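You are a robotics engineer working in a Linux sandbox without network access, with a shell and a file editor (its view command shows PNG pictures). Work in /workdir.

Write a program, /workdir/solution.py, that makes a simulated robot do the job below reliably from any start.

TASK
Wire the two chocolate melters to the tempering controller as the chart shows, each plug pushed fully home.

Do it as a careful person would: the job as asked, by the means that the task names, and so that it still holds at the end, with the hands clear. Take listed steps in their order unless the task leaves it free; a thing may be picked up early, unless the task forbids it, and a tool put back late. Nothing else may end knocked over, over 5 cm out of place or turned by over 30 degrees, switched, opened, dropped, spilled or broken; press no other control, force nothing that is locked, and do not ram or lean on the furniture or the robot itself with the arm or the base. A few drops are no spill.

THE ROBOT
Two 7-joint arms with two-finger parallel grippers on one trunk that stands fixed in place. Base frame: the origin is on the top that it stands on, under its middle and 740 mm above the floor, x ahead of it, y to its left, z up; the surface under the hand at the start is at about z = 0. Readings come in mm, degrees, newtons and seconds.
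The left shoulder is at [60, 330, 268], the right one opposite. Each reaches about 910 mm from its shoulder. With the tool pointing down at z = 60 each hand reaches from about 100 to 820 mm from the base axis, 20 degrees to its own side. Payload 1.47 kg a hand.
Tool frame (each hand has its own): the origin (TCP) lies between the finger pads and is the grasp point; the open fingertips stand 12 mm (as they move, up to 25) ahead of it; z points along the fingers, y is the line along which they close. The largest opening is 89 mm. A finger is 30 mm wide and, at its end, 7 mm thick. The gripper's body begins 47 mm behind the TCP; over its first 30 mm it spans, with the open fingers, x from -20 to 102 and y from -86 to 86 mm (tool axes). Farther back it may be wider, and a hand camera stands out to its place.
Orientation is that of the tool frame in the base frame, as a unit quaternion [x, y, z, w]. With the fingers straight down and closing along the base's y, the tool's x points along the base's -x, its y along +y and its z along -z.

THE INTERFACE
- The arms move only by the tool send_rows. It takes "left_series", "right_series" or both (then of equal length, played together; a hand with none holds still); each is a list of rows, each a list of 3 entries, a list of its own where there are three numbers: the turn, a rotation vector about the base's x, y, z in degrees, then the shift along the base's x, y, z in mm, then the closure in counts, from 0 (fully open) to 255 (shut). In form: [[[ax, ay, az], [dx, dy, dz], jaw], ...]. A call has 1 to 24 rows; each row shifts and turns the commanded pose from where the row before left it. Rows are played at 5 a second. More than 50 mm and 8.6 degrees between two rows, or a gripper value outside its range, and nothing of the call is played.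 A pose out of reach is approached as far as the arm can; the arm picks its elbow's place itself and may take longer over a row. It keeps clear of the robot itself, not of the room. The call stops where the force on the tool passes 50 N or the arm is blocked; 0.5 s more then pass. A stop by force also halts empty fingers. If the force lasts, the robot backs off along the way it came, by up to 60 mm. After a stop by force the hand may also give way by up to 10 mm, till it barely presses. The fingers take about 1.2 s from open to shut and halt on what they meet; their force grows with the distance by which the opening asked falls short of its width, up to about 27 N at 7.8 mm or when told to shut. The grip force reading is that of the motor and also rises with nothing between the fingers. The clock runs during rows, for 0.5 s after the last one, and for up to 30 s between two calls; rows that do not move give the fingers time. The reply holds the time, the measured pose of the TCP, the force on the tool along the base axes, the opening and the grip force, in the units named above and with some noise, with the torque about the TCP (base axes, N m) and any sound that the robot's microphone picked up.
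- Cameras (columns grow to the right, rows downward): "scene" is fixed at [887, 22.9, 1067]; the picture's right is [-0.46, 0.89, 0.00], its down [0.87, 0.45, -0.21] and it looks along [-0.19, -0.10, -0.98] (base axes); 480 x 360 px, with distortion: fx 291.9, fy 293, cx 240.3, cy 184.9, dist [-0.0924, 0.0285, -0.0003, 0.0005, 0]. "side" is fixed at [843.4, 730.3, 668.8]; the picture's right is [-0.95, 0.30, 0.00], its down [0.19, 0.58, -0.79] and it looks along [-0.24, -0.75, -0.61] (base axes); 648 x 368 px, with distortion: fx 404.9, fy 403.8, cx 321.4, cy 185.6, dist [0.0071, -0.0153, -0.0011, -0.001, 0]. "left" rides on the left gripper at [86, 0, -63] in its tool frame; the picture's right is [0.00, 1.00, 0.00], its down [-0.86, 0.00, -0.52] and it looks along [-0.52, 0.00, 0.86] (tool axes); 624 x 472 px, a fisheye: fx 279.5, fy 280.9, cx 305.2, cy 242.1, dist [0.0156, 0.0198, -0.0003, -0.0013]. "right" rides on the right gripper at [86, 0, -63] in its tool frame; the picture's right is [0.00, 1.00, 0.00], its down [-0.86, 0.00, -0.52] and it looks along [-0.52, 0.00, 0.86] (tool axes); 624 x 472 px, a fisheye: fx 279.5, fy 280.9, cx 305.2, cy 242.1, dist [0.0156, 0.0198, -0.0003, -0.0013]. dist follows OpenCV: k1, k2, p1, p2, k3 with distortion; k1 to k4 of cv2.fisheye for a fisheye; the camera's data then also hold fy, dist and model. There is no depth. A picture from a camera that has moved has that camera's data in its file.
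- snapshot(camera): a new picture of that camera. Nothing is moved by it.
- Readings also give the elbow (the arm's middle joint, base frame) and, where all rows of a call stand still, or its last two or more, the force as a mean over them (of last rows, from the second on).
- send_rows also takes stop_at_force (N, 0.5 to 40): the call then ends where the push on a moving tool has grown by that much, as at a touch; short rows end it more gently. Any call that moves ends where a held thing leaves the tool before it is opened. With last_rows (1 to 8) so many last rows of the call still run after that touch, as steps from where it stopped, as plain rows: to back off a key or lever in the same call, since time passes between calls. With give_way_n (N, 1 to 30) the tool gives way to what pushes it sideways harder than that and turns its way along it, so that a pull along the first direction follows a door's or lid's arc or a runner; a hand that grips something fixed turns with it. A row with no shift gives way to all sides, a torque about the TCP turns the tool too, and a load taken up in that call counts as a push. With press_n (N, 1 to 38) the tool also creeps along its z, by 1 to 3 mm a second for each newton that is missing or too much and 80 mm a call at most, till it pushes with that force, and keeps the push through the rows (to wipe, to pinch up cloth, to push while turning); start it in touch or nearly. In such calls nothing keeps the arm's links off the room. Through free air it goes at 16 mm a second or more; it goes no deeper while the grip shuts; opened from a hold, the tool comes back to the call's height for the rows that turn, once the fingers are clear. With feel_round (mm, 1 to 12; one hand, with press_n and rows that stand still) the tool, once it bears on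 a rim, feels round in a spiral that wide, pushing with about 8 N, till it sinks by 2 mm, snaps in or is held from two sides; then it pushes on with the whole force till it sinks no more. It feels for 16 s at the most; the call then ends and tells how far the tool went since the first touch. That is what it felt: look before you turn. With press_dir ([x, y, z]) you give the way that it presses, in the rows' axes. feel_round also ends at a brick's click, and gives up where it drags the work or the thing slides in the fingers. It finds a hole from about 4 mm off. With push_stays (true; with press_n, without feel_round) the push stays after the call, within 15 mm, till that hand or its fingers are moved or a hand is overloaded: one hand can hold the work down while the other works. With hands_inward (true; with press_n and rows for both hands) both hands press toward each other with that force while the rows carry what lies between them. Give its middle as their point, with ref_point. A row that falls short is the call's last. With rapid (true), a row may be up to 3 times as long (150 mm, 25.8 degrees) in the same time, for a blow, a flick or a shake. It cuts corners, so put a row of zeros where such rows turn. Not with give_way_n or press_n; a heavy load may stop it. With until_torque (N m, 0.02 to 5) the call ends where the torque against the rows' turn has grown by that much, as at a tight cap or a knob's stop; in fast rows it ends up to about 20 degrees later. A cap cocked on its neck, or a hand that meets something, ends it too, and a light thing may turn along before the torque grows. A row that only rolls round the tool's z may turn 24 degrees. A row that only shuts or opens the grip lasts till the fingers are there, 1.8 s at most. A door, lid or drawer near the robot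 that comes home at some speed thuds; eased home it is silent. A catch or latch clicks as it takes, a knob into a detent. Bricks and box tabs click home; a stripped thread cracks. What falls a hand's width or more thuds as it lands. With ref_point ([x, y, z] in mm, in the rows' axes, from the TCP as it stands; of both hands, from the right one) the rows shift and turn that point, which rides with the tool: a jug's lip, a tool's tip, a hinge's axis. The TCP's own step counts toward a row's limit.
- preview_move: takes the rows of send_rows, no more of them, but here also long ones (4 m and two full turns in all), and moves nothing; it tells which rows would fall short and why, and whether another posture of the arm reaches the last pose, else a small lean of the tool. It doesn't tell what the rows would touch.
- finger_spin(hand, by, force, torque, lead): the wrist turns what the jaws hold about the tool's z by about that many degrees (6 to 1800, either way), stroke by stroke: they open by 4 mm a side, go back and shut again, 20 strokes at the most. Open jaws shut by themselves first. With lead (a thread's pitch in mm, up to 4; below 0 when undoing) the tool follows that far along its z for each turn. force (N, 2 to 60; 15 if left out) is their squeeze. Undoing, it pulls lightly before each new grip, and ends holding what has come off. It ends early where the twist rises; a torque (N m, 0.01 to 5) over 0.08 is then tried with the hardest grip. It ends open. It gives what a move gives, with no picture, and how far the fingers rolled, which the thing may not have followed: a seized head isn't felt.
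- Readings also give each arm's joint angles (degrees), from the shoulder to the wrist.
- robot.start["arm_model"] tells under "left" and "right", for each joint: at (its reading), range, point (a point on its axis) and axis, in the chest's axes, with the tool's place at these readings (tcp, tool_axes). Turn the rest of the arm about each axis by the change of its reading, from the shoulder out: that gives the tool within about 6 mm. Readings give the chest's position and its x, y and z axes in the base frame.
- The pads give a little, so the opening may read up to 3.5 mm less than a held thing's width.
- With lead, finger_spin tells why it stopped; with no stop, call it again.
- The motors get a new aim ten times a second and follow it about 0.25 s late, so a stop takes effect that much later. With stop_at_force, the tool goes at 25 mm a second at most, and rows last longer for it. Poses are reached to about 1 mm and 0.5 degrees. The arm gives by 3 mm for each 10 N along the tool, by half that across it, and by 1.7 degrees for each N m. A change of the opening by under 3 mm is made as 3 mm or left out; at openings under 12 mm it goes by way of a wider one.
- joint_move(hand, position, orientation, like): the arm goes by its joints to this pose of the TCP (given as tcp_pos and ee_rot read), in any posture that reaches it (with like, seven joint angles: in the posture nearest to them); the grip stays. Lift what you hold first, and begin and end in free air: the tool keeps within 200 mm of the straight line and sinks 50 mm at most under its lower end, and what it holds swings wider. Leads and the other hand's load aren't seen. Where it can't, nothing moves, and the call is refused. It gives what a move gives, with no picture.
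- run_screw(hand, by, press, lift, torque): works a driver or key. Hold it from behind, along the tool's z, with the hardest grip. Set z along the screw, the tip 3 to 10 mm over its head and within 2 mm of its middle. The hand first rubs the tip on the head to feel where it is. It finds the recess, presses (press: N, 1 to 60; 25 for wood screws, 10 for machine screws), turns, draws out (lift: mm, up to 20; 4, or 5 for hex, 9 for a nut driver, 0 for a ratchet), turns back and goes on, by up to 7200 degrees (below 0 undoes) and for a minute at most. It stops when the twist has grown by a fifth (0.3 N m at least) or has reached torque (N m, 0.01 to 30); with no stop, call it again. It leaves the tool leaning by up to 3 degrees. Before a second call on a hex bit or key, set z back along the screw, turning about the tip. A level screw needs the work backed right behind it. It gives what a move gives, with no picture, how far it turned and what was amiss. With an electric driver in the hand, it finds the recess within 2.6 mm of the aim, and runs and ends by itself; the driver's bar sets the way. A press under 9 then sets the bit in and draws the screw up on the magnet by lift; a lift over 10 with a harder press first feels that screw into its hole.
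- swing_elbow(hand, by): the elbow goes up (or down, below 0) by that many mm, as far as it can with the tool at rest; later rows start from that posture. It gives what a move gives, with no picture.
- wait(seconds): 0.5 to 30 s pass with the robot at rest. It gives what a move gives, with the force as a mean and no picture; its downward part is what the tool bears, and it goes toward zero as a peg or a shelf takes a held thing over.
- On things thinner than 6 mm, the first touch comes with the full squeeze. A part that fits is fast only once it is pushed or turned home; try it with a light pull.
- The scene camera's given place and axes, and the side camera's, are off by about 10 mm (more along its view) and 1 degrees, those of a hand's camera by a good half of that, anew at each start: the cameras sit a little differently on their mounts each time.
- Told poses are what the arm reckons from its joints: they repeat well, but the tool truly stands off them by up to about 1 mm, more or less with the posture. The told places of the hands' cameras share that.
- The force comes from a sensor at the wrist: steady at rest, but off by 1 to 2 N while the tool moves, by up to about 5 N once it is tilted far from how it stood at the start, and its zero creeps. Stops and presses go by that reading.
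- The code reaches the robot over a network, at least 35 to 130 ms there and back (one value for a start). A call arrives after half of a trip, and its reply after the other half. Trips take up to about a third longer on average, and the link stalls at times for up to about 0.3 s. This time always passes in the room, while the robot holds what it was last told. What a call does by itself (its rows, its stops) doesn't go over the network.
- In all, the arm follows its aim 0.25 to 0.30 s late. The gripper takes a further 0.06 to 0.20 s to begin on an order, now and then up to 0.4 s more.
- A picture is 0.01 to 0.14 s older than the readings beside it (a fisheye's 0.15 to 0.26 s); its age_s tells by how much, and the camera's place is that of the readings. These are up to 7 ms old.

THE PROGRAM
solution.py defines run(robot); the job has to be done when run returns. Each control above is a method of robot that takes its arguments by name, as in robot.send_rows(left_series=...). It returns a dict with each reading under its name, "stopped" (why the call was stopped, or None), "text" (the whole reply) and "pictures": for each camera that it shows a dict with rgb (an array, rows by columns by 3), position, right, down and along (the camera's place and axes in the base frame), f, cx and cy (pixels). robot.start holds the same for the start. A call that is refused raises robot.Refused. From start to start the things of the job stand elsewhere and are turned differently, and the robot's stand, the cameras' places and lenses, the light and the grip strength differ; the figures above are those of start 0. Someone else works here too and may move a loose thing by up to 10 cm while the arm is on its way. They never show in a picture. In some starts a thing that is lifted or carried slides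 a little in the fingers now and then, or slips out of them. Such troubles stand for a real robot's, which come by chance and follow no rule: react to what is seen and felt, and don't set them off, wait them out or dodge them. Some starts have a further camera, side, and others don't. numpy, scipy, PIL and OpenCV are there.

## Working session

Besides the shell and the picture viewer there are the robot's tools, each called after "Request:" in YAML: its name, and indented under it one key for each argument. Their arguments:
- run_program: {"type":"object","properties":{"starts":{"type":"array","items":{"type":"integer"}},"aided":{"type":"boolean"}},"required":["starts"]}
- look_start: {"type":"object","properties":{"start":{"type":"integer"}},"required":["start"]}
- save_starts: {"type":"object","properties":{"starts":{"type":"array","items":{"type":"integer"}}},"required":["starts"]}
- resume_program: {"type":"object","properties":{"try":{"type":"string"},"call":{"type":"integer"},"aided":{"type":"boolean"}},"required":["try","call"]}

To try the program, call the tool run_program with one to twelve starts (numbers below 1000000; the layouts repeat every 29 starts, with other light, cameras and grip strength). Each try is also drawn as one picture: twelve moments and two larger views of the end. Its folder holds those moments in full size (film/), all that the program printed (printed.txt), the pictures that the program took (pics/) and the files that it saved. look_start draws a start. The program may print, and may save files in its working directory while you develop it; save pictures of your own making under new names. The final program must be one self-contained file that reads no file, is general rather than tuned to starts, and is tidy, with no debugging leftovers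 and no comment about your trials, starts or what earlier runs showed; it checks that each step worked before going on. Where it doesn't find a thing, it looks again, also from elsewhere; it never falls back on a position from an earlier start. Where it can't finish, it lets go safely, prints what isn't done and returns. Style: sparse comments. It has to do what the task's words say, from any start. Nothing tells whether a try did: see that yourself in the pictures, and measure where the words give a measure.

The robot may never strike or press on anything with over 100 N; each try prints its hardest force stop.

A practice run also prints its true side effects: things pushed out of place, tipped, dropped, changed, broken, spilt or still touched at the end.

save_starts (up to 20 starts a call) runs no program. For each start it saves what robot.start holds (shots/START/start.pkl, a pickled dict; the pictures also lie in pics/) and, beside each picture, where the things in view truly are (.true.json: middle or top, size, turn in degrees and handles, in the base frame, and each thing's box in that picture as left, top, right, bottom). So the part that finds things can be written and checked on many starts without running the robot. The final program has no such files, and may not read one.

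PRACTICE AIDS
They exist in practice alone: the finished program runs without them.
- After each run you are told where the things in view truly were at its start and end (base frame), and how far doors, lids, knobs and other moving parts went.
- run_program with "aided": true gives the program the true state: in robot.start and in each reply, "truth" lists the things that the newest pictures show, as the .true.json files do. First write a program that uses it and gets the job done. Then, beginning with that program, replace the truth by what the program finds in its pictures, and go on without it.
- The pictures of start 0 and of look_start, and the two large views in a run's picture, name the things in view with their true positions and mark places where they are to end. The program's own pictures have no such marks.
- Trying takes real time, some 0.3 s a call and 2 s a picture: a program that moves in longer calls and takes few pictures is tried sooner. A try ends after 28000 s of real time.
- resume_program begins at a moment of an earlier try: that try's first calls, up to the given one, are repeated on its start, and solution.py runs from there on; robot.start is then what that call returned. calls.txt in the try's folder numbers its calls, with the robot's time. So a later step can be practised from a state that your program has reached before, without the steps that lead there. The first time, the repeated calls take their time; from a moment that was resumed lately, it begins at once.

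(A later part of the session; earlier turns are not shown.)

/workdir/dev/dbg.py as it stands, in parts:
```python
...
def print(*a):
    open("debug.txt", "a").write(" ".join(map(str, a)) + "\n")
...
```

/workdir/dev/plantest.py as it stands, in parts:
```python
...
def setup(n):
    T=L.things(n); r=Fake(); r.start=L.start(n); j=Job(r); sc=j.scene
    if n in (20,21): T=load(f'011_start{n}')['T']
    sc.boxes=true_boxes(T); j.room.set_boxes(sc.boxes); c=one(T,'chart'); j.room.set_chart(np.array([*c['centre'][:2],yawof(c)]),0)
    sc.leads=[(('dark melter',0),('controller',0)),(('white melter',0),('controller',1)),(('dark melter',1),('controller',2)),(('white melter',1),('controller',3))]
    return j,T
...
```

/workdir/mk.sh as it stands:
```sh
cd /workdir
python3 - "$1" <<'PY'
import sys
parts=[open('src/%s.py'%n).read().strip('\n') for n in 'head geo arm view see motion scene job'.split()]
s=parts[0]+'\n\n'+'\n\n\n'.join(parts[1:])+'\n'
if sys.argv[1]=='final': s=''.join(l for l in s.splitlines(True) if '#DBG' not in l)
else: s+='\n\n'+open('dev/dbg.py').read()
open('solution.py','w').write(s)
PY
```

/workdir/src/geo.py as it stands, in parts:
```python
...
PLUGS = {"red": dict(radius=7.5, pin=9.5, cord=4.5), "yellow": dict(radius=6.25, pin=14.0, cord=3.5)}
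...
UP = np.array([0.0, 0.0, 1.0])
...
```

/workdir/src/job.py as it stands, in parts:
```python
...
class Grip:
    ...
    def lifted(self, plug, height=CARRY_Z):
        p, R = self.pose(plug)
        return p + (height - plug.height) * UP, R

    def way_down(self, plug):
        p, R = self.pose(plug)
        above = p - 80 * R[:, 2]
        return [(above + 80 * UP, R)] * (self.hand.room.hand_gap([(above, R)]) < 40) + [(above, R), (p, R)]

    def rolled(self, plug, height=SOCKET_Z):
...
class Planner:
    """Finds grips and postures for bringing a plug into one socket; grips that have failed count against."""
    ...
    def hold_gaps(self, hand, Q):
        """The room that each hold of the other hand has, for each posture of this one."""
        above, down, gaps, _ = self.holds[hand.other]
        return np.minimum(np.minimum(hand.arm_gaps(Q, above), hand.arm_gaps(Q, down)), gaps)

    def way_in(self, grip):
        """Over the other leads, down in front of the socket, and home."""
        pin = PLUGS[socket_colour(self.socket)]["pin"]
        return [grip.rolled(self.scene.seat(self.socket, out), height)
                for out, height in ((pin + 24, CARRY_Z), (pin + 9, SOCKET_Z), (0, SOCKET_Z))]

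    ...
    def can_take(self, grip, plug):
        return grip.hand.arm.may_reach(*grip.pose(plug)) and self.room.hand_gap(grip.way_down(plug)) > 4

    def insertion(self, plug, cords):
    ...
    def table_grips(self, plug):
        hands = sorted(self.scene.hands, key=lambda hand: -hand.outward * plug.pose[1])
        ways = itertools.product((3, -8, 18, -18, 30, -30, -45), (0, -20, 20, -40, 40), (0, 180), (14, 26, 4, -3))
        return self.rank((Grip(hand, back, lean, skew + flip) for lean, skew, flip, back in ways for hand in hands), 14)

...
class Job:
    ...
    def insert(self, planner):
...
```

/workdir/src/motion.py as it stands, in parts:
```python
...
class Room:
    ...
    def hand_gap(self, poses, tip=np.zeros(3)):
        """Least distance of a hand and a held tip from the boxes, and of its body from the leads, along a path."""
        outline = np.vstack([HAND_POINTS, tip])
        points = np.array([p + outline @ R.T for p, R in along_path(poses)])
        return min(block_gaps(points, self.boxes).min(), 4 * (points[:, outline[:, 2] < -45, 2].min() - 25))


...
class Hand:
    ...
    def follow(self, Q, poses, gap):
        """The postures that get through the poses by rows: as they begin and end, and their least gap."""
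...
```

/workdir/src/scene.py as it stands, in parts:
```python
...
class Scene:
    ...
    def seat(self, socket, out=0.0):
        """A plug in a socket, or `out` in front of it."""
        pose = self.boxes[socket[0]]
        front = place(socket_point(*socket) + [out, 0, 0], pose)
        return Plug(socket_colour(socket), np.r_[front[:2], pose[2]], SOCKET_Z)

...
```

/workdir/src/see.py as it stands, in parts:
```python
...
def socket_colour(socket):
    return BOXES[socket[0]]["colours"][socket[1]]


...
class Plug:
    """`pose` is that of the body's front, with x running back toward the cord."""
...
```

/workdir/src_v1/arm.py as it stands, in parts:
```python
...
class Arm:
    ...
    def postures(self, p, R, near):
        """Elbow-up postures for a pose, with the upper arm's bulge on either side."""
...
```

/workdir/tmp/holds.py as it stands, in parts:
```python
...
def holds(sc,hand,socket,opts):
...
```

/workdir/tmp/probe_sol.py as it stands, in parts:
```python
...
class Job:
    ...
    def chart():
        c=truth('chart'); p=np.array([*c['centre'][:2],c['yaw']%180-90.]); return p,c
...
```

```bash
cd /workdir; for f in dev/dbg.py dev/env.py dev/plantest.py dev/brief.sh dev/tr.sh dev/shows.py dev/top.py dev/mkx.sh dev/xjob.py; do echo "## $f"; cat $f; done; ls runs shots | head -100
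```

```text
## dev/dbg.py
import time, pickle, traceback
np.set_printoptions(precision=1, suppress=True, linewidth=220)
def print(*a):
    open("debug.txt", "a").write(" ".join(map(str, a)) + "\n")
CAP = 1750
DBG = dict(T=[], t0=time.time(), calls=0, log=[])
def debug(*a):
    s = " ".join("%.2f" % x if isinstance(x, (float, np.floating)) else str(x) for x in a)
    print(s)
def debug_call(link, name, k):
    r = link.state; DBG["calls"] += 1
    h = "left" if "left_series" in k or k.get("hand") == "left" else "right"
    extra = [l for l in r["text"].split("\n") if l.startswith("heard") or "leant" in l or "short" in l]
    if r["time_s"] > CAP: debug_end(DBG["job"]); raise RuntimeError("cap")
    if name == "wait": return
    if "left_series" in k and "right_series" in k: h = DBG["job"].grip.hand.side; extra.append(r[DBG["job"].grip.hand.other.side + "_wrist_force"])
    open("trace.txt", "a").write("%d %s %s t%.0f %s F%s w%s q%s %s %s %s\n" % (DBG["calls"], name, h, r["time_s"], r[h + "_tcp_pos"], r[h + "_wrist_force"], r[h + "_width"], np.round(r[h + "_joint angles"]), {a: b for a, b in k.items() if a in ("stop_at_force", "press_n", "feel_round")}, (r["stopped"] or "")[:110], extra))
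    if any("leant" in l or "thud" in l for l in map(str, extra)) or r["stopped"] and "as was asked" not in r["stopped"] and "sank" not in r["stopped"]: print("  !!", name, h, r["time_s"], r["stopped"], extra)
def debug_start(job):
    DBG["job"] = job; robot = job.link.robot; snap = robot.snapshot
    class R:
        def __getattr__(s, n): return getattr(robot, n)
        def snapshot(s, **k):
            r = snap(**k); DBG["calls"] += 1
            t = r.get("truth")
            if t is not None: DBG["T"] = DBG["T"][-1:] + [t["things"] if isinstance(t, dict) else t]
            p = dict(r["pictures"][k["camera"]]); p["rgb"] = cv2.imencode(".png", p["rgb"])[1]
            DBG["log"].append(dict(call=DBG["calls"], side=k["camera"], pic=p, truth=t, mount=[h.mount for h in job.hands if h.side == k["camera"]][0], boxes=dict(job.scene.boxes), entered=set(job.scene.entered)))
            return r
    job.link.robot = R()
def true_err(plug):
    best = None
    for T in DBG["T"]:
        for t in T:
            if t["name"] == plug.colour + " plug":
                d = np.array(t["centre"]) - plug.at({"red": 14.5, "yellow": 12}[plug.colour])
                if best is None or np.linalg.norm(d) < np.linalg.norm(best[:3]): best = np.r_[d, (t["yaw"] - 90 - plug.pose[2] + 90) % 180 - 90]
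    return "" if best is None else "err %s" % best.round()
def debug_survey(scene):
    print("survey call", DBG["calls"], "views", len(scene.views), "home", len(scene.home), "entered", len(scene.entered), "real %.0f" % (time.time() - DBG["t0"]), "cpu %.0f" % time.process_time())
    print("   ", " | ".join("%s%d %s" % (s[0][0], s[1], p.pose.round() if p else None) + (" BAD" + true_err(p) if p and DBG["T"] and np.abs(np.array(true_err(p)[5:-1].split() or [0], float)).max() > 5 else "") for s, p in scene.plugs.items()))
def debug_hover(scene, plug, seen):
    print("  hover", seen.pose, "q%.2f" % seen.quality, "moved", (seen.pose - plug.pose), true_err(seen))
def debug_end(job):
    print("END home", len(job.scene.home), "tries", sum(job.turns.values()), "failed", sum(map(len, job.failed.values())), "calls", DBG["calls"], "t", job.link.state["time_s"], "real %.0f" % (time.time() - DBG["t0"]))
    import builtins; builtins.print("END home", len(job.scene.home), "tries", sum(job.turns.values()), "failed", sum(map(len, job.failed.values())), "real %.0f" % (time.time() - DBG["t0"]))
    pickle.dump(dict(log=DBG["log"]), open("log.pkl", "wb"))
def debug_plan(job, plan, plug, cords):
    g = plan.grip
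    print("  grip", g.hand.side, g.back, g.lean, g.skew, g.roll, "gap %d" % plan.gap, "meets", g.meets(cords, plug).sum(), plug.pose.round(), plan.goal if isinstance(plan.goal, str) else plan.goal.pose.round(), "cpu %.0f" % time.process_time())
## dev/env.py
import sys; sys.path.insert(0,'/workdir/dev')
from data import *
import layouts as L, time, os
for _n in ('head','geo','arm','view','see'):
    if os.path.exists(f'/workdir/src/{_n}.py'): exec(open(f'/workdir/src/{_n}.py').read())
np.set_printoptions(precision=1,suppress=True,linewidth=200)
def Rz(y): return turn([0,0,np.radians(y)])
def yawof(t): return t['yaw']%180-90
def one(T,k): return [t for t in T if k in t['name']][0]
def true_rings(T):
    out=[]
    for key,offs,dep,cols in(('brown',(13,65),80,'ry'),('controller',(-78,-26,26,78),70,'rryy'),('cream',(-65,-13),80,'ry')):
        t=one(T,key)
        out+=[(np.array([*t['centre'][:2],0.])+Rz(yawof(t))@[dep,o,45],yawof(t),{'r':'red','y':'yellow'}[c]) for o,c in zip(offs,cols)]
    return out
def true_boxes(T): return {k:np.array([*one(T,w)['centre'][:2],yawof(one(T,w))],float) for k,w in(('controller','controller'),('dark melter','brown'),('white melter','cream'))}
def true_plugs(T):
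    out=[]
    for t in T:
        if 'plug' in t['name']:
            c=t['name'].split()[0]; y=yawof(t); out.append((c,np.r_[(np.array(t['centre'])-heading(y)*{'red':14.5,'yellow':12}[c])[:2],y]))
    return out
## dev/plantest.py
import sys; sys.path.insert(0,'/workdir/dev')
exec(open('/workdir/dev/env.py').read()); exec(open('/workdir/solution.py').read())
debug=lambda *a:None
import builtins; print=builtins.print
class Fake:
    Refused=KeyError
def setup(n):
    T=L.things(n); r=Fake(); r.start=L.start(n); j=Job(r); sc=j.scene
    if n in (20,21): T=load(f'011_start{n}')['T']
    sc.boxes=true_boxes(T); j.room.set_boxes(sc.boxes); c=one(T,'chart'); j.room.set_chart(np.array([*c['centre'][:2],yawof(c)]),0)
    sc.leads=[(('dark melter',0),('controller',0)),(('white melter',0),('controller',1)),(('dark melter',1),('controller',2)),(('white melter',1),('controller',3))]
    return j,T
if __name__=='__main__':
  for n in map(int,sys.argv[1:]):
    j,T=setup(n); sc=j.scene; line=[]; t0=time.time()
    for col in PLUGS:
        P=sorted([Plug(c,q,PLUGS[c]['radius']) for c,q in true_plugs(T) if c==col],key=lambda p:p.pose[1])
        S=[s for l in sc.leads if socket_colour(l[0])==col for s in sorted(l,key=lambda s:sc.seat(s).pose[1])]
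        for p,s in zip(P,S):
            t1=time.time(); pl=Planner(sc,s,[]); plan=pl.plan(p,np.zeros((0,3)))
            line.append('NONE%s'%p.pose.round() if plan is None else plan.grip.hand.side[0]+'%d'%plan.gap+(('' if (plan.grip.back,plan.grip.lean,plan.grip.roll)==(23,3,0) else '(b%d l%d r%d)'%(plan.grip.back,plan.grip.lean,plan.grip.roll)) if plan.goal=='socket' else 'ASIDE%s'%p.pose.round() if plan.goal=='aside' else '[%d,%d:l%d s%d->%s %.0fs]'%(*p.pose[:2],plan.grip.lean,plan.grip.skew,plan.goal.pose.round().astype(int),time.time()-t1)))
    print(n,' '.join(line),'%.0fs'%(time.time()-t0),flush=True)
## dev/brief.sh
grep -v -E "^   way|  sorted|^calibrated|^ \[|^chart|  clutter 0|  hold |  touch|  felt|  hover|^survey" /workdir/runs/$1/debug.txt | sed -e 's/the commanded pose.*//' -e 's/(the readings.*//' -e 's/  */ /g' | cut -c1-${2:-190}
## dev/tr.sh
awk -v a=$2 -v b=$3 '{t=substr($4,2)+0} t>=a && t<=b' /workdir/runs/$1/trace.txt | sed -e 's/q\[[^]]*\]//' -e 's/the commanded pose.*//' -e 's/(the readings.*//' -e 's/send_rows/sr/' -e 's/joint_move/jm/' -e 's/{}  \[\]//' -e 's/stop_at_force/saf/' -e 's/the force on the tool //' -e 's/ by as much as was asked//' -e 's/\([0-9]\)\.[0-9]\([],]\)\(.*F\)/\1\2\3/' -e 's/, / /g' | cut -c1-150; echo
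## dev/shows.py
import sys,pickle,cv2,numpy as np
# usage: shows.py run | shows.py cols scale crop run:call,call run:call
def L(run): return pickle.load(open(f'/workdir/runs/{run}/log.pkl','rb'))['log']
if len(sys.argv)==2: print(' '.join('%d%s'%(e['call'],e['side'][0]) for e in L(sys.argv[1]))); sys.exit()
cols=int(sys.argv[1]); scale=float(sys.argv[2]); crop=[int(v) for v in sys.argv[3].split(',')] if ',' in sys.argv[3] else None
ims=[]
for a in sys.argv[4:]:
  run,calls=a.split(':'); log=L(run)
  for c in map(int,calls.split(',')):
    e=min(log,key=lambda e:abs(e['call']-c)); im=cv2.imdecode(e['pic']['rgb'],1)[...,::-1].copy()
    if crop: im=im[crop[1]:crop[3],crop[0]:crop[2]]
    im=cv2.resize(im,None,fx=scale,fy=scale,interpolation=cv2.INTER_CUBIC)
    cv2.putText(im,'%s %d %s'%(run[9:],e['call'],e['side']),(4,16),0,0.5,(0,255,0),1); ims.append(im)
while len(ims)%cols: ims.append(ims[0]*0)
cv2.imwrite('/workdir/tmp/m.png',np.vstack([np.hstack(ims[k:k+cols]) for k in range(0,len(ims),cols)]))
## dev/top.py
import sys,pickle; sys.path.insert(0,'/workdir/dev')
exec(open('/workdir/dev/env.py').read())
def entries(run):
    log=pickle.load(open(f'/workdir/runs/{run}/log.pkl','rb'))['log']
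    for e in log:
        t=e['truth']; e['T']=(t['things'] if isinstance(t,dict) else t) or []
    return log
def view_of(e):
    p=dict(e['pic']); p['rgb']=cv2.imdecode(p['rgb'],1); return View(p,e['mount'])
def top(views,x0=480,x1=900,y0=-520,y1=480,res=1.0,z=4):
    cells=grid(np.arange(x0,x1,res),np.arange(y0,y1,res),[z])[:,:,0]
    d=np.array([np.linalg.norm(cells-v.pos,axis=-1)+1e3*~v.sees_past_fingers(cells)+1e3*~v.sees(cells) for v in views]).argmin(0)
    im=np.zeros(cells.shape)
    for k,v in enumerate(views): im[d==k]=v.colours(cells[d==k])
    return np.ascontiguousarray(im[...,::-1].clip(0,255).astype(np.uint8))
if __name__=='__main__':
    ims=[]
    for a in sys.argv[2:]:
        run,calls=a.split(':'); log=entries(run)
        vs=[view_of(min(log,key=lambda e:abs(e['call']-int(c)))) for c in calls.split(',')]
        im=top(vs,res=1.4); cv2.putText(im,a[9:],(4,290),0,0.5,(0,255,0),1); ims.append(im)
    cols=int(sys.argv[1])
    while len(ims)%cols: ims.append(ims[0]*0)
    cv2.imwrite('/workdir/tmp/m.png',np.vstack([np.hstack(ims[k:k+cols]) for k in range(0,len(ims),cols)]))
## dev/mkx.sh
cd /workdir; cat src/head.py src/arm.py src/view.py src/motion.py dev/model0.py dev/xjob.py tmp/t.py > solution.py
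## dev/xjob.py
np.set_printoptions(precision=1,suppress=True,linewidth=200)
def Rz(y): return turn([0,0,np.radians(y)])
class XJob:
    def __init__(s,robot):
        s.robot=robot; s.state=robot.start
        if 'arm_model' not in robot.start: robot.start.update(MODEL0)
        s.L,s.R=Hand(s,'left'),Hand(s,'right'); s.L.other=s.R; s.R.other=s.L
        T=s.truth(); s.blocks=[]
        ch=[t for t in T if 'chart' in t['name']][0]; y=ch['yaw']%180-90; c=np.array([*ch['centre'][:2],0.])
        s.blocks.append((c+Rz(y)@[-12,0,238],Rz(y)@turn([0,np.radians(-20),0]),np.array([6,210,151])))
        for t in T:
            if 'melter' in t['name'] or 'controller' in t['name']:
                z=t['size']; s.blocks.append((np.array([*t['centre'][:2],z[2]/2]),Rz(t['yaw']%180-90),np.array([z[1]/2,z[0]/2,z[2]/2])))
    def truth(s,name=''):
        T=s.robot.snapshot(camera='scene')['truth']; T=T['things'] if isinstance(T,dict) else T
        return [t for t in T if name in t['name']]
    def room_gaps(s,B,r,all=False):
        n=len(r) if all else len(LINK_BALLS)
        g=(block_gaps(B,s.blocks[0])-r).min(1)
        for b in s.blocks[1:]: g=np.minimum(g,(block_gaps(B[:,:n],b)-r[:n]).min(1))
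        return np.minimum.reduce([g,(B[...,1]-r+630).min(1),(B[...,2]-r).min(1)])
    def call(s,name,**k):
        s.state=r=getattr(s.robot,name)(**k)
        h='left' if 'left_series' in k or k.get('hand')=='left' else 'right'
        print(' ',name,h,r['time_s'],r[h+'_tcp_pos'],np.degrees(turn_between(tool_down(0),Rotation.from_quat(r[h+'_ee_rot']).as_matrix())),'F',r[h+'_wrist_force'],'T',r[h+'_torque'],'w',r[h+'_width'],r['stopped'] or '',' '.join(l for l in r['text'].split('\n') if l.split(':')[0] not in ('time_s','chest position','chest axes') and not l.startswith(('left_','right_','left joints','right joints','truth')))[:400])
        return r
runs:
003_start0
004_start0
005_start0
006_start0
007_start0
008_start0
009_start0
010_start0
011_start20
011_start21
011_start24
011_start25
011_start28
011_start3
012_start24
013_start0
014_start0
015_start30
015_start34
015_start35
015_start36
015_start37
015_start38
015_start39
015_start40
016_start37
017_start37
018_start37
019_start37

shots:
0
1
10
11
12
13
14
15
16
17
18
19
2
20
21
22
23
24
25
26
27
28
3
4
5
6
7
8
9
```

```bash
cd /workdir; python3 - <<'E'
s=open('src/job.py').read()
s=s.replace("""        return [(above + 80 * UP, R)] * (self.hand.room.hand_gap([(above, R)]) < 40) + [(above, R), (p, R)]
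""","""        way = [(above + 80 * UP, R), (above, R), (p, R)]
        return way if self.hand.room.hand_gap([(above, R)]) < 40 else way[1:]
""")
open('src/job.py','w').write(s)
E
bash mk.sh dev; export OMP_NUM_THREADS=1 OPENBLAS_NUM_THREADS=1
(timeout 550 python3 dev/plantest.py 0 1 2 3 4 5 6 7 8 9 10 11 12 13 14 > tmp/p0.txt 2>&1 &) ; timeout 550 python3 dev/plantest.py 24 26 15 16 17 18 19 20 21 22 23 25 27 28 > tmp/p1.txt 2>&1; cat tmp/p0.txt tmp/p1.txt
```

```text
0 r36 r32(b23 l10 r0) r27(b23 l-8 r0) l62[610,81:l-8 s0->[565 146   0] 3s] r19 l48(b23 l3 r18) l44 l29 18s
1 r32 r28(b23 l3 r-15) r33 r25(b23 l3 r18) r23 r22 l53[719,194:l-8 s0->[548  69  -1] 2s] l33 15s
2 r21 r19ASIDE[ 720. -179.   31.] l32[623,-150:l-18 s-20->[615 -51   0] 6s] l22 l48(b29 l10 r30) l45 l46 l25 77s
3 r25 r20ASIDE[ 599. -401.   15.] l15[628,-177:l-18 s-20->[ 590 -108    5] 9s] l34 l89ASIDE[646. -61.  -5.] l50 l44(b23 l3 r-15) l32 80s
4 r37 r37 r37 r40(b23 l3 r18) r52[633,117:l-8 s0->[569 -95   6] 2s] r62[542,198:l18 s-40->[565 101   0] 4s] l9(b23 l10 r18) l24 78s
5 r34(b23 l10 r0) r30 r36(b23 l3 r18) r15(b23 l3 r30) r23[595,-16:l-8 s0->[ 564 -194    9] 3s] l40(b23 l3 r18) l26 l44 17s
6 r32 r22(b29 l3 r-15) r34(b23 l3 r18) l16[635,-54:l-8 s0->[569 136  -7] 3s] r22 l35 l34 l25 16s
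7 r30 r31(b23 l10 r0) r42(b23 l3 r18) l15[652,-58:l-18 s0->[571 133 -12] 2s] l15[622,0:l-8 s0->[557 -75   4] 4s] l36 l32 l29 17s
8 r23 r30(b23 l10 r0) r30 l25[687,-7:l-8 s0->[634  84  -3] 2s] r27[713,-102:l-8 s0->[ 623 -227    5] 2s] l22 l21(b23 l3 r-15) l35 14s
9 r33 r36 r32 r44(b23 l10 r30) r50[617,99:l-8 s0->[580 -87   5] 3s] l19 l29 l22 16s
10 r25 r30 r33 r19(b23 l10 r30) r15[652,74:l-8 s0->[ 568 -143    1] 2s] l43(b23 l3 r18) l43 l24 17s
11 r27 r36 r39 r24(b23 l3 r18) r21 l33(b23 l3 r18) l42[566,213:l18 s0->[573  58   5] 2s] l46 15s
12 r27 r23(b29 l10 r0) r32(b23 l3 r18) l30(b23 l10 r0) l34(b23 l3 r18) l30(b23 l-8 r0) l30(b23 l3 r-15) l29 13s
13 r28 r27 r52[651,-114:l-8 s0->[574 -78   0] 4s] l21 l15[661,-13:l3 s0->[ 568 -100    3] 2s] l30 l36 l42 16s
24 r28(b23 l10 r18) r11ASIDE[ 567. -255.   -9.] l23[606,-212:l-18 s-20->[581 -65  -5] 5s] l70[632,-64:l-8 s0->[568 132  -9] 2s] l47(b23 l3 r18) l40 l42 l31 72s
26 r27 r17(b23 l-8 r18) r24(b23 l3 r18) l20 l18[612,-22:l3 s0->[ 561 -167    1] 15s] l40 l38 l40 27s
15 r29 r35 r26 r16[599,38:l3 s0->[577 129  -2] 3s] r26 l36 l33 l29 16s
16 r26 l46[600,-171:l30 s40->[ 565 -103    0] 20s] l37 l36(b23 l10 r0) l25(b23 l3 r18) l37 l37 l31 32s
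17 r25(b23 l10 r0) r37 r37 l63[623,-10:l-18 s220->[703 206  -9] 14s] r17[645,51:l-18 s20->[ 618 -129    4] 6s] l15[740,150:l-30 s-20->[597  18   4] 5s] l15(b29 l3 r-15) l26 33s
18 r35 r49 r41 r44 r39 r40[692,96:l-18 s0->[592 -14  -4] 3s] r41[627,151:l-18 s0->[596  37  -4] 3s] l18 15s
19 r25 r32(b23 l10 r0) r28 l28 l26(b23 l3 r30) l37 l31(b23 l10 r0) l34 14s
20 r42 r44 r35 r20(b29 l3 r30) r19[671,-14:l-8 s20->[ 661 -233  -17] 3s] l35 l37[774,191:l-8 s0->[619  59   1] 2s] l41 16s
21 r28 r16[745,-289:l3 s0->[ 612 -146   -5] 2s] r29 r17[617,-105:l3 s0->[615  48   0] 3s] r22[693,-38:l-8 s0->[ 656 -245   -1] 2s] l27(b23 l3 r18) l28(b23 l3 r18) l30 15s
22 r26 r28(b23 l10 r0) r31(b23 l-8 r0) l67[622,36:l-8 s-40->[575 239 -13] 5s] r15[643,100:l-30 s0->[ 564 -155    0] 5s] l31 l25 l23 21s
23 r35 r46(b23 l3 r-15) r45 r43(b23 l3 r18) r39 l30(b23 l3 r18) l19(b29 l3 r0) l39 14s
25 r15[729,-190:l3 s0->[ 571 -124    8] 3s] r18 r35 l29(b23 l10 r0) r19[587,61:l3 s0->[564 -72   8] 3s] l37 l37 l41(b23 l10 r0) 15s
27 r27 r50 r51(b23 l3 r18) l8[621,-73:l-18 s-20->[607 139  36] 52s] r39[631,-7:l-30 s40->[ 565 -196    0] 8s] l23(b23 l10 r18) l49[604,202:l3 s0->[556  65  -1] 33s] l41 102s
28 r23 r60[608,-219:l3 s0->[ 556 -103    1] 3s] r30(b23 l3 r18) l23 l27(b23 l3 r30) l29 l29(b23 l3 r-15) l31 16s
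```

```bash
cd /workdir; cat > tmp/why.py <<'E'
import sys; sys.path.insert(0,'/workdir/dev')
__name__='x'
exec(open('/workdir/dev/plantest.py').read())
for n,s in ((2,('controller',0)),(3,('controller',0)),(3,('dark melter',1)),(24,('controller',0)),(4,('controller',3)),(27,('white melter',0))):
    j,T=setup(n); sc=j.scene
    pl=Planner(sc,s,[])
    print('==',n,s,sc.seat(s).pose,{k:v.round() for k,v in sc.boxes.items()},'chart',j.room.chart[0][0].round(), 'holds',{h.side:(len(pl.holds[h][0]),pl.holds[h][2].max() if len(pl.holds[h][0]) else None) for h in sc.hands})
    out=[]
    for c,g in pl.grips:
        hand,way=g.hand,pl.way_in(g)
        hg=j.room.hand_gap(way)
        Q=hand.arm.postures(*way[1],hand.q)
        _,end,gaps=hand.follow(Q,way[1:],hand.room_gap)
        hold=np.minimum(pl.hold_gaps(hand,end).max(1),gaps).max() if len(end) and len(pl.holds[hand.other][0]) else -99
        if g.back==23 and g.lean==3 or hold>7 and hg>2: out.append('%s b%d l%d r%d: hg%.0f n%d/%d best%.0f'%(hand.side[0],g.back,g.lean,g.roll,hg,len(Q),len(end),hold))
    print(' | '.join(out[:30]))
E
export OMP_NUM_THREADS=1 OPENBLAS_NUM_THREADS=1; python3 tmp/why.py; cat tmp/p0.txt | tail -1
```

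```text
== 2 ('controller', 0) [ 550. -103.    0.] {'controller': array([480., -25.,   0.]), 'dark melter': array([ 485., -268.,   10.]), 'white melter': array([475., 225.,  -5.])} chart [ 262. -125.  238.] holds {'left': (180, np.float64(87.62442945535665)), 'right': (189, np.float64(71.98435023050973))}
l b23 l3 r0: hg7 n13/6 best26 | r b23 l3 r0: hg7 n25/6 best22 | l b23 l10 r0: hg4 n13/3 best12 | l b23 l3 r-15: hg-1 n0/0 best-99 | r b23 l3 r-15: hg5 n12/1 best9 | l b23 l3 r18: hg5 n13/9 best47 | l b29 l3 r0: hg13 n13/6 best26 | r b23 l3 r18: hg-5 n25/6 best23 | r b29 l3 r0: hg13 n25/4 best19 | l b23 l3 r-28: hg-11 n0/0 best-99 | r b23 l3 r-28: hg5 n12/0 best-99 | l b23 l10 r18: hg4 n13/9 best47 | l b23 l3 r30: hg2 n13/12 best54 | r b23 l3 r30: hg-12 n25/10 best23 | l b29 l3 r18: hg11 n13/9 best47 | l b23 l10 r30: hg4 n13/10 best55 | l b29 l10 r18: hg10 n13/9 best48 | l b29 l10 r30: hg10 n13/10 best55 | r b29 l10 r30: hg4 n25/4 best19
== 3 ('controller', 0) [ 552.5 -195.6    5. ] {'controller': array([ 476., -124.,    5.]), 'dark melter': array([ 474., -355.,   -5.]), 'white melter': array([470., 110.,   0.])} chart [ 267. -162.  238.] holds {'left': (149, np.float64(84.275732651568)), 'right': (191, np.float64(73.05572326467714))}
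l b23 l3 r0: hg7 n0/0 best-99 | r b23 l3 r0: hg7 n25/15 best26 | r b23 l10 r0: hg4 n25/3 best14 | l b23 l3 r-15: hg-1 n0/0 best-99 | r b23 l3 r-15: hg5 n25/7 best14 | r b23 l-8 r0: hg3 n25/22 best26 | l b23 l3 r18: hg5 n12/8 best51 | r b23 l3 r18: hg-5 n25/12 best20 | r b29 l3 r0: hg10 n25/8 best24 | r b23 l10 r-15: hg4 n25/2 best12 | l b23 l3 r-28: hg-5 n0/0 best-99 | r b23 l3 r-28: hg5 n16/4 best-16 | l b23 l10 r18: hg4 n12/8 best45 | r b29 l10 r0: hg10 n25/2 best11 | l b23 l3 r30: hg2 n12/9 best58 | r b23 l3 r30: hg-5 n25/8 best16 | r b29 l3 r-15: hg11 n25/6 best15 | r b29 l-8 r0: hg6 n25/21 best26 | l b29 l3 r18: hg11 n12/8 best57 | l b23 l10 r30: hg4 n12/9 best64 | r b29 l10 r-15: hg10 n22/1 best7 | l b29 l10 r30: hg10 n12/9 best66
== 3 ('dark melter', 1) [ 559.3 -298.2   -5. ] {'controller': array([ 476., -124.,    5.]), 'dark melter': array([ 474., -355.,   -5.]), 'white melter': array([470., 110.,   0.])} chart [ 267. -162.  238.] holds {'left': (108, np.float64(74.69211115964544)), 'right': (173, np.float64(79.55567883601023))}
l b23 l3 r0: hg5 n0/0 best-99 | r b23 l3 r0: hg5 n24/19 best18 | l b23 l3 r-15: hg0 n0/0 best-99 | r b23 l3 r-15: hg5 n24/6 best5 | l b23 l3 r18: hg5 n0/0 best-99 | r b23 l3 r18: hg-4 n24/17 best28 | r b29 l3 r0: hg11 n24/17 best17 | l b23 l3 r-28: hg-7 n0/0 best-99 | r b23 l3 r-28: hg5 n25/1 best-26 | r b23 l10 r18: hg3 n24/4 best21 | l b23 l3 r30: hg5 n0/0 best-99 | r b23 l3 r30: hg-7 n24/14 best43 | r b29 l3 r-15: hg11 n24/5 best9 | r b23 l10 r30: hg3 n24/5 best37 | r b29 l10 r18: hg9 n24/4 best18 | r b29 l10 r30: hg8 n24/5 best35
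== 24 ('controller', 0) [ 511.9 -110.8   -5. ] {'controller': array([449., -27.,  -5.]), 'dark melter': array([ 425., -262.,   -4.]), 'white melter': array([435., 218.,  -9.])} chart [ 223. -125.  238.] holds {'left': (183, np.float64(92.31480227883918)), 'right': (177, np.float64(58.07552523858091))}
l b23 l3 r0: hg1 n13/8 best23 | r b23 l3 r0: hg1 n24/2 best10 | l b23 l10 r0: hg4 n13/8 best33 | l b23 l3 r-15: hg-1 n13/0 best-99 | r b23 l3 r-15: hg5 n16/0 best-99 | l b23 l3 r18: hg5 n13/10 best40 | l b29 l3 r0: hg7 n13/8 best27 | r b23 l3 r18: hg-5 n24/1 best8 | l b23 l3 r-28: hg-12 n0/0 best-99 | r b23 l3 r-28: hg5 n12/0 best-99 | l b23 l10 r18: hg4 n13/10 best44 | l b29 l10 r0: hg10 n13/8 best37 | l b23 l3 r30: hg2 n13/13 best54 | r b23 l3 r30: hg-12 n24/3 best10 | l b29 l3 r18: hg11 n13/10 best40 | l b23 l10 r30: hg4 n13/11 best56 | l b29 l10 r18: hg10 n13/10 best48 | l b29 l10 r30: hg10 n13/11 best56 | r b29 l10 r30: hg4 n24/3 best10
== 4 ('controller', 3) [500. 153.   0.] {'controller': array([430.,  75.,   0.]), 'dark melter': array([ 431., -174.,    6.]), 'white melter': array([420., 310.,   0.])} chart [226. 118. 238.] holds {'left': (183, np.float64(67.1141589572132)), 'right': (165, np.float64(75.25935502992766))}
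l b23 l3 r0: hg5 n25/6 best22 | r b23 l3 r0: hg5 n12/6 best22 | l b23 l10 r0: hg4 n25/3 best9 | r b23 l10 r0: hg4 n12/5 best27 | l b23 l3 r-15: hg5 n24/4 best12 | r b23 l3 r-15: hg0 n0/0 best-99 | l b23 l3 r18: hg-4 n25/18 best17 | l b29 l3 r0: hg11 n25/6 best19 | r b23 l3 r18: hg5 n13/9 best41 | r b29 l3 r0: hg11 n12/6 best27 | l b23 l3 r-28: hg5 n13/0 best-99 | r b23 l3 r-28: hg-7 n0/0 best-99 | l b23 l10 r18: hg3 n25/4 best15 | r b23 l10 r18: hg4 n13/9 best43 | r b29 l10 r0: hg10 n12/3 best12 | l b23 l3 r30: hg-7 n25/10 best31 | r b23 l3 r30: hg3 n13/12 best43 | l b29 l3 r-15: hg11 n24/3 best13 | r b29 l3 r18: hg11 n13/9 best41 | l b23 l10 r30: hg3 n25/5 best29 | r b23 l10 r30: hg4 n13/11 best47 | l b29 l10 r18: hg9 n25/3 best14 | r b29 l10 r18: hg10 n13/9 best43 | r b29 l3 r30: hg3 n13/12 best46 | l b29 l10 r30: hg8 n25/5 best28 | r b29 l10 r30: hg10 n13/11 best49
== 27 ('white melter', 0) [542.1 137.4   1. ] {'controller': array([439., -27.,  -1.]), 'dark melter': array([ 420., -260.,    0.]), 'white melter': array([461., 200.,   1.])} chart [222.  -8. 238.] holds {'left': (175, np.float64(102.97998760033573)), 'right': (148, np.float64(74.51544198574308))}
l b23 l3 r0: hg5 n24/22 best45 | r b23 l3 r0: hg5 n13/0 best-99 | l b23 l10 r0: hg4 n24/20 best58 | l b23 l3 r-15: hg5 n16/9 best19 | r b23 l3 r-15: hg-1 n0/0 best-99 | l b23 l3 r18: hg-5 n24/24 best58 | l b29 l3 r0: hg11 n25/22 best47 | r b23 l3 r18: hg5 n13/0 best-99 | l b23 l10 r-15: hg4 n15/5 best46 | l b23 l3 r-28: hg5 n12/2 best5 | r b23 l3 r-28: hg-7 n0/0 best-99 | l b23 l10 r18: hg3 n25/23 best66 | l b29 l10 r0: hg10 n24/20 best63 | l b23 l3 r30: hg-7 n24/24 best43 | r b23 l3 r30: hg5 n13/0 best-99 | l b29 l3 r-15: hg11 n15/8 best23 | l b23 l10 r-28: hg4 n12/1 best10 | l b23 l10 r30: hg3 n25/23 best52 | l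 b29 l10 r-15: hg10 n13/2 best17 | l b29 l3 r-28: hg11 n12/1 best11 | l b29 l10 r18: hg9 n25/23 best69 | l b29 l10 r-28: hg10 n12/1 best9 | l b29 l10 r30: hg7 n25/23 best55
14 r33 r15(b23 l3 r-15) l21 l41 l23(b23 l3 r18) l26 l26(b23 l3 r-15) l70[758,288:l-8 s0->[587 259   6] 2s] 16s
```

```bash
cd /workdir; cat > tmp/why2.py <<'E'
import sys; sys.path.insert(0,'/workdir/dev')
__name__='x'
exec(open('/workdir/dev/plantest.py').read())
cords=np.zeros((0,3))
for n,s,pose in ((2,('controller',0),[720,-179,31]),(3,('controller',0),[599,-401,15]),(3,('dark melter',1),[646,-61,-5]),(24,('controller',0),[567,-255,-9])):
    j,T=setup(n); sc=j.scene
    pl=Planner(sc,s,[]); col=socket_colour(s); plug=Plug(col,np.array(pose,float),PLUGS[col]['radius'])
    print('==',n,s,sc.seat(s).pose,pose)
    spots=pl.spots(cords)[:120]
    ok=[]
    for k,sp in enumerate(spots[:120:4]):
        o=pl.insertion(sp,cords)
        ok.append('%s:%s'%(sp.pose.round().astype(int),(o.grip.hand.side[0]+'%d'%o.gap) if o else '-'))
    print(' '.join(ok))
    out=[]
    for c,g in pl.table_grips(plug):
        if not pl.can_take(g,plug): continue
        hand,path=g.hand,g.way_down(plug)
        Q,_,gaps=hand.follow(hand.arm.postures(*path[0],hand.q),path+[g.lifted(plug)],hand.room_gap)
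        if len(Q): out.append('%s b%d l%d s%d n%d g%d'%(hand.side[0],g.back,g.lean,g.skew,len(Q),gaps.max()))
        if len(out)>14: break
    print(' | '.join(out))
E
export OMP_NUM_THREADS=1 OPENBLAS_NUM_THREADS=1; python3 tmp/why2.py
```

```text
== 2 ('controller', 0) [ 550. -103.    0.] [720, -179, 31]
[ 615 -103    0]:- [ 635 -103    0]:- [635 -87   0]:- [595 -71   0]:l25 [ 655 -119    0]:- [ 655 -135    0]:- [ 635 -151    0]:- [675 -87   0]:- [615 -39   0]:l25 [635 -39   0]:- [ 615 -103   35]:l20 [675 -55   0]:- [ 695 -119    0]:- [ 635 -183    0]:- [615 -87 -35]:- [ 675 -167    0]:- [ 595 -103  -35]:- [ 695 -151    0]:- [595 -87 -35]:- [635 -87 -35]:- [ 595 -199    0]:- [ 675 -183    0]:- [715 -87   0]:- [615 -71  35]:l25 [655  -7   0]:- [ 595 -135   35]:- [ 635 -135   35]:- [ 655 -103   35]:- [615   9   0]:l25 [655 -87  35]:-
r b14 l-30 s20 n4 g19 | r b4 l-18 s20 n2 g8 | r b14 l-18 s40 n3 g12 | r b4 l-30 s20 n4 g22 | r b-3 l-18 s20 n3 g10 | r b26 l-30 s20 n3 g15 | r b14 l-30 s40 n5 g32 | r b4 l-18 s40 n4 g17 | r b-3 l-30 s20 n4 g23 | r b4 l-30 s40 n5 g35 | r b-3 l-18 s40 n4 g20 | r b26 l-30 s40 n5 g27 | r b14 l18 s140 n3 g16 | r b-3 l-30 s40 n6 g37 | r b26 l-45 s40 n3 g9
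== 3 ('controller', 0) [ 552.5 -195.6    5. ] [599, -401, 15]
[ 617 -190    5]:r11 [ 637 -188    5]:- [ 636 -172    5]:- [ 595 -160    5]:- [ 659 -202    5]:- [ 660 -218    5]:- [ 641 -236    5]:- [ 676 -169    5]:- [ 612 -126    5]:r10 [ 632 -124    5]:- [ 617 -190   40]:r11 [ 673 -137    5]:- [ 698 -199    5]:- [ 644 -268    5]:- [ 616 -174  -30]:r13 [ 683 -248    5]:- [ 597 -192  -30]:- [ 701 -231    5]:- [ 596 -176  -30]:- [ 636 -172  -30]:- [ 606 -287    5]:- [ 684 -264    5]:- [ 716 -165    5]:- [ 614 -158   40]:r11 [649 -91   5]:- [ 600 -224   40]:- [ 640 -220   40]:- [ 657 -186   40]:- [608 -78   5]:l34 [ 656 -171   40]:-
r b26 l3 s0 n3 g20 | r b14 l3 s-20 n4 g20 | r b26 l3 s-20 n3 g17 | r b26 l3 s20 n4 g28 | r b26 l3 s-40 n3 g12 | r b26 l3 s40 n4 g35 | r b4 l18 s-40 n1 g7 | r b-3 l18 s-40 n2 g11
== 3 ('dark melter', 1) [ 559.3 -298.2   -5. ] [646, -61, -5]
[ 624 -304   -5]:- [ 644 -306   -5]:- [ 645 -290   -5]:- [ 607 -270   -5]:- [ 662 -323   -5]:- [ 661 -339   -5]:- [ 640 -353   -5]:- [ 685 -293   -5]:- [ 630 -240   -5]:- [ 650 -242   -5]:- [ 624 -304   30]:- [ 688 -261   -5]:- [ 702 -327   -5]:- [ 637 -385   -5]:- [ 625 -288  -40]:- [ 678 -373   -5]:- [ 604 -302  -40]:- [ 700 -359   -5]:- [ 605 -286  -40]:- [ 645 -290  -40]:- [ 596 -398   -5]:r11 [ 677 -389   -5]:- [ 725 -297   -5]:- [ 627 -272   30]:- [ 672 -212   -5]:- [ 601 -334   30]:r9 [ 641 -338   30]:- [ 664 -307   30]:- [ 634 -192   -5]:- [ 665 -291   30]:-
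l b14 l-8 s0 n8 g89 | l b14 l-18 s0 n8 g67 | l b4 l-8 s0 n8 g82 | r b14 l-30 s0 n1 g7 | l b14 l-30 s0 n8 g39 | l b26 l-8 s0 n8 g87 | l b14 l-8 s-20 n10 g86 | l b14 l-8 s20 n8 g85 | r b4 l-18 s0 n1 g8 | l b4 l-18 s0 n8 g61 | l b-3 l-8 s0 n8 g78 | l b26 l-18 s0 n8 g71 | l b14 l-18 s-20 n10 g60 | l b14 l-18 s20 n7 g67 | r b-3 l-18 s0 n2 g11
== 24 ('controller', 0) [ 511.9 -110.8   -5. ] [567, -255, -9]
[ 577 -116   -5]:l33 [ 597 -118   -5]:- [ 598 -102   -5]:- [560 -83  -5]:l29 [ 615 -136   -5]:- [ 614 -152   -5]:- [ 592 -166   -5]:- [ 638 -106   -5]:- [582 -53  -5]:l29 [602 -54  -5]:l34 [ 577 -116   30]:l29 [641 -74  -5]:- [ 655 -139   -5]:- [ 590 -198   -5]:- [ 578 -101  -40]:l33 [ 631 -185   -5]:- [ 557 -115  -40]:- [ 652 -171   -5]:- [558 -99 -40]:l33 [ 598 -102  -40]:- [ 548 -210   -5]:- [ 629 -201   -5]:- [ 678 -109   -5]:- [579 -85  30]:l29 [625 -24  -5]:l34 [ 554 -147   30]:l29 [ 594 -150   30]:- [ 617 -120   30]:- [586  -5  -5]:l29 [ 618 -104   30]:-
r b14 l3 s40 n2 g11 | r b14 l18 s-40 n1 g7 | r b4 l3 s-40 n1 g7 | r b4 l3 s40 n2 g12 | r b26 l3 s40 n1 g7 | r b14 l30 s-40 n2 g10 | r b26 l-8 s40 n3 g14 | r b4 l18 s-40 n1 g8 | r b4 l30 s-40 n2 g12 | r b-3 l18 s-40 n2 g12 | r b26 l30 s-40 n1 g8 | r b14 l-30 s160 n5 g23 | r b-3 l-30 s180 n2 g9 | r b-3 l30 s-40 n2 g13 | r b4 l-30 s160 n5 g26
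```

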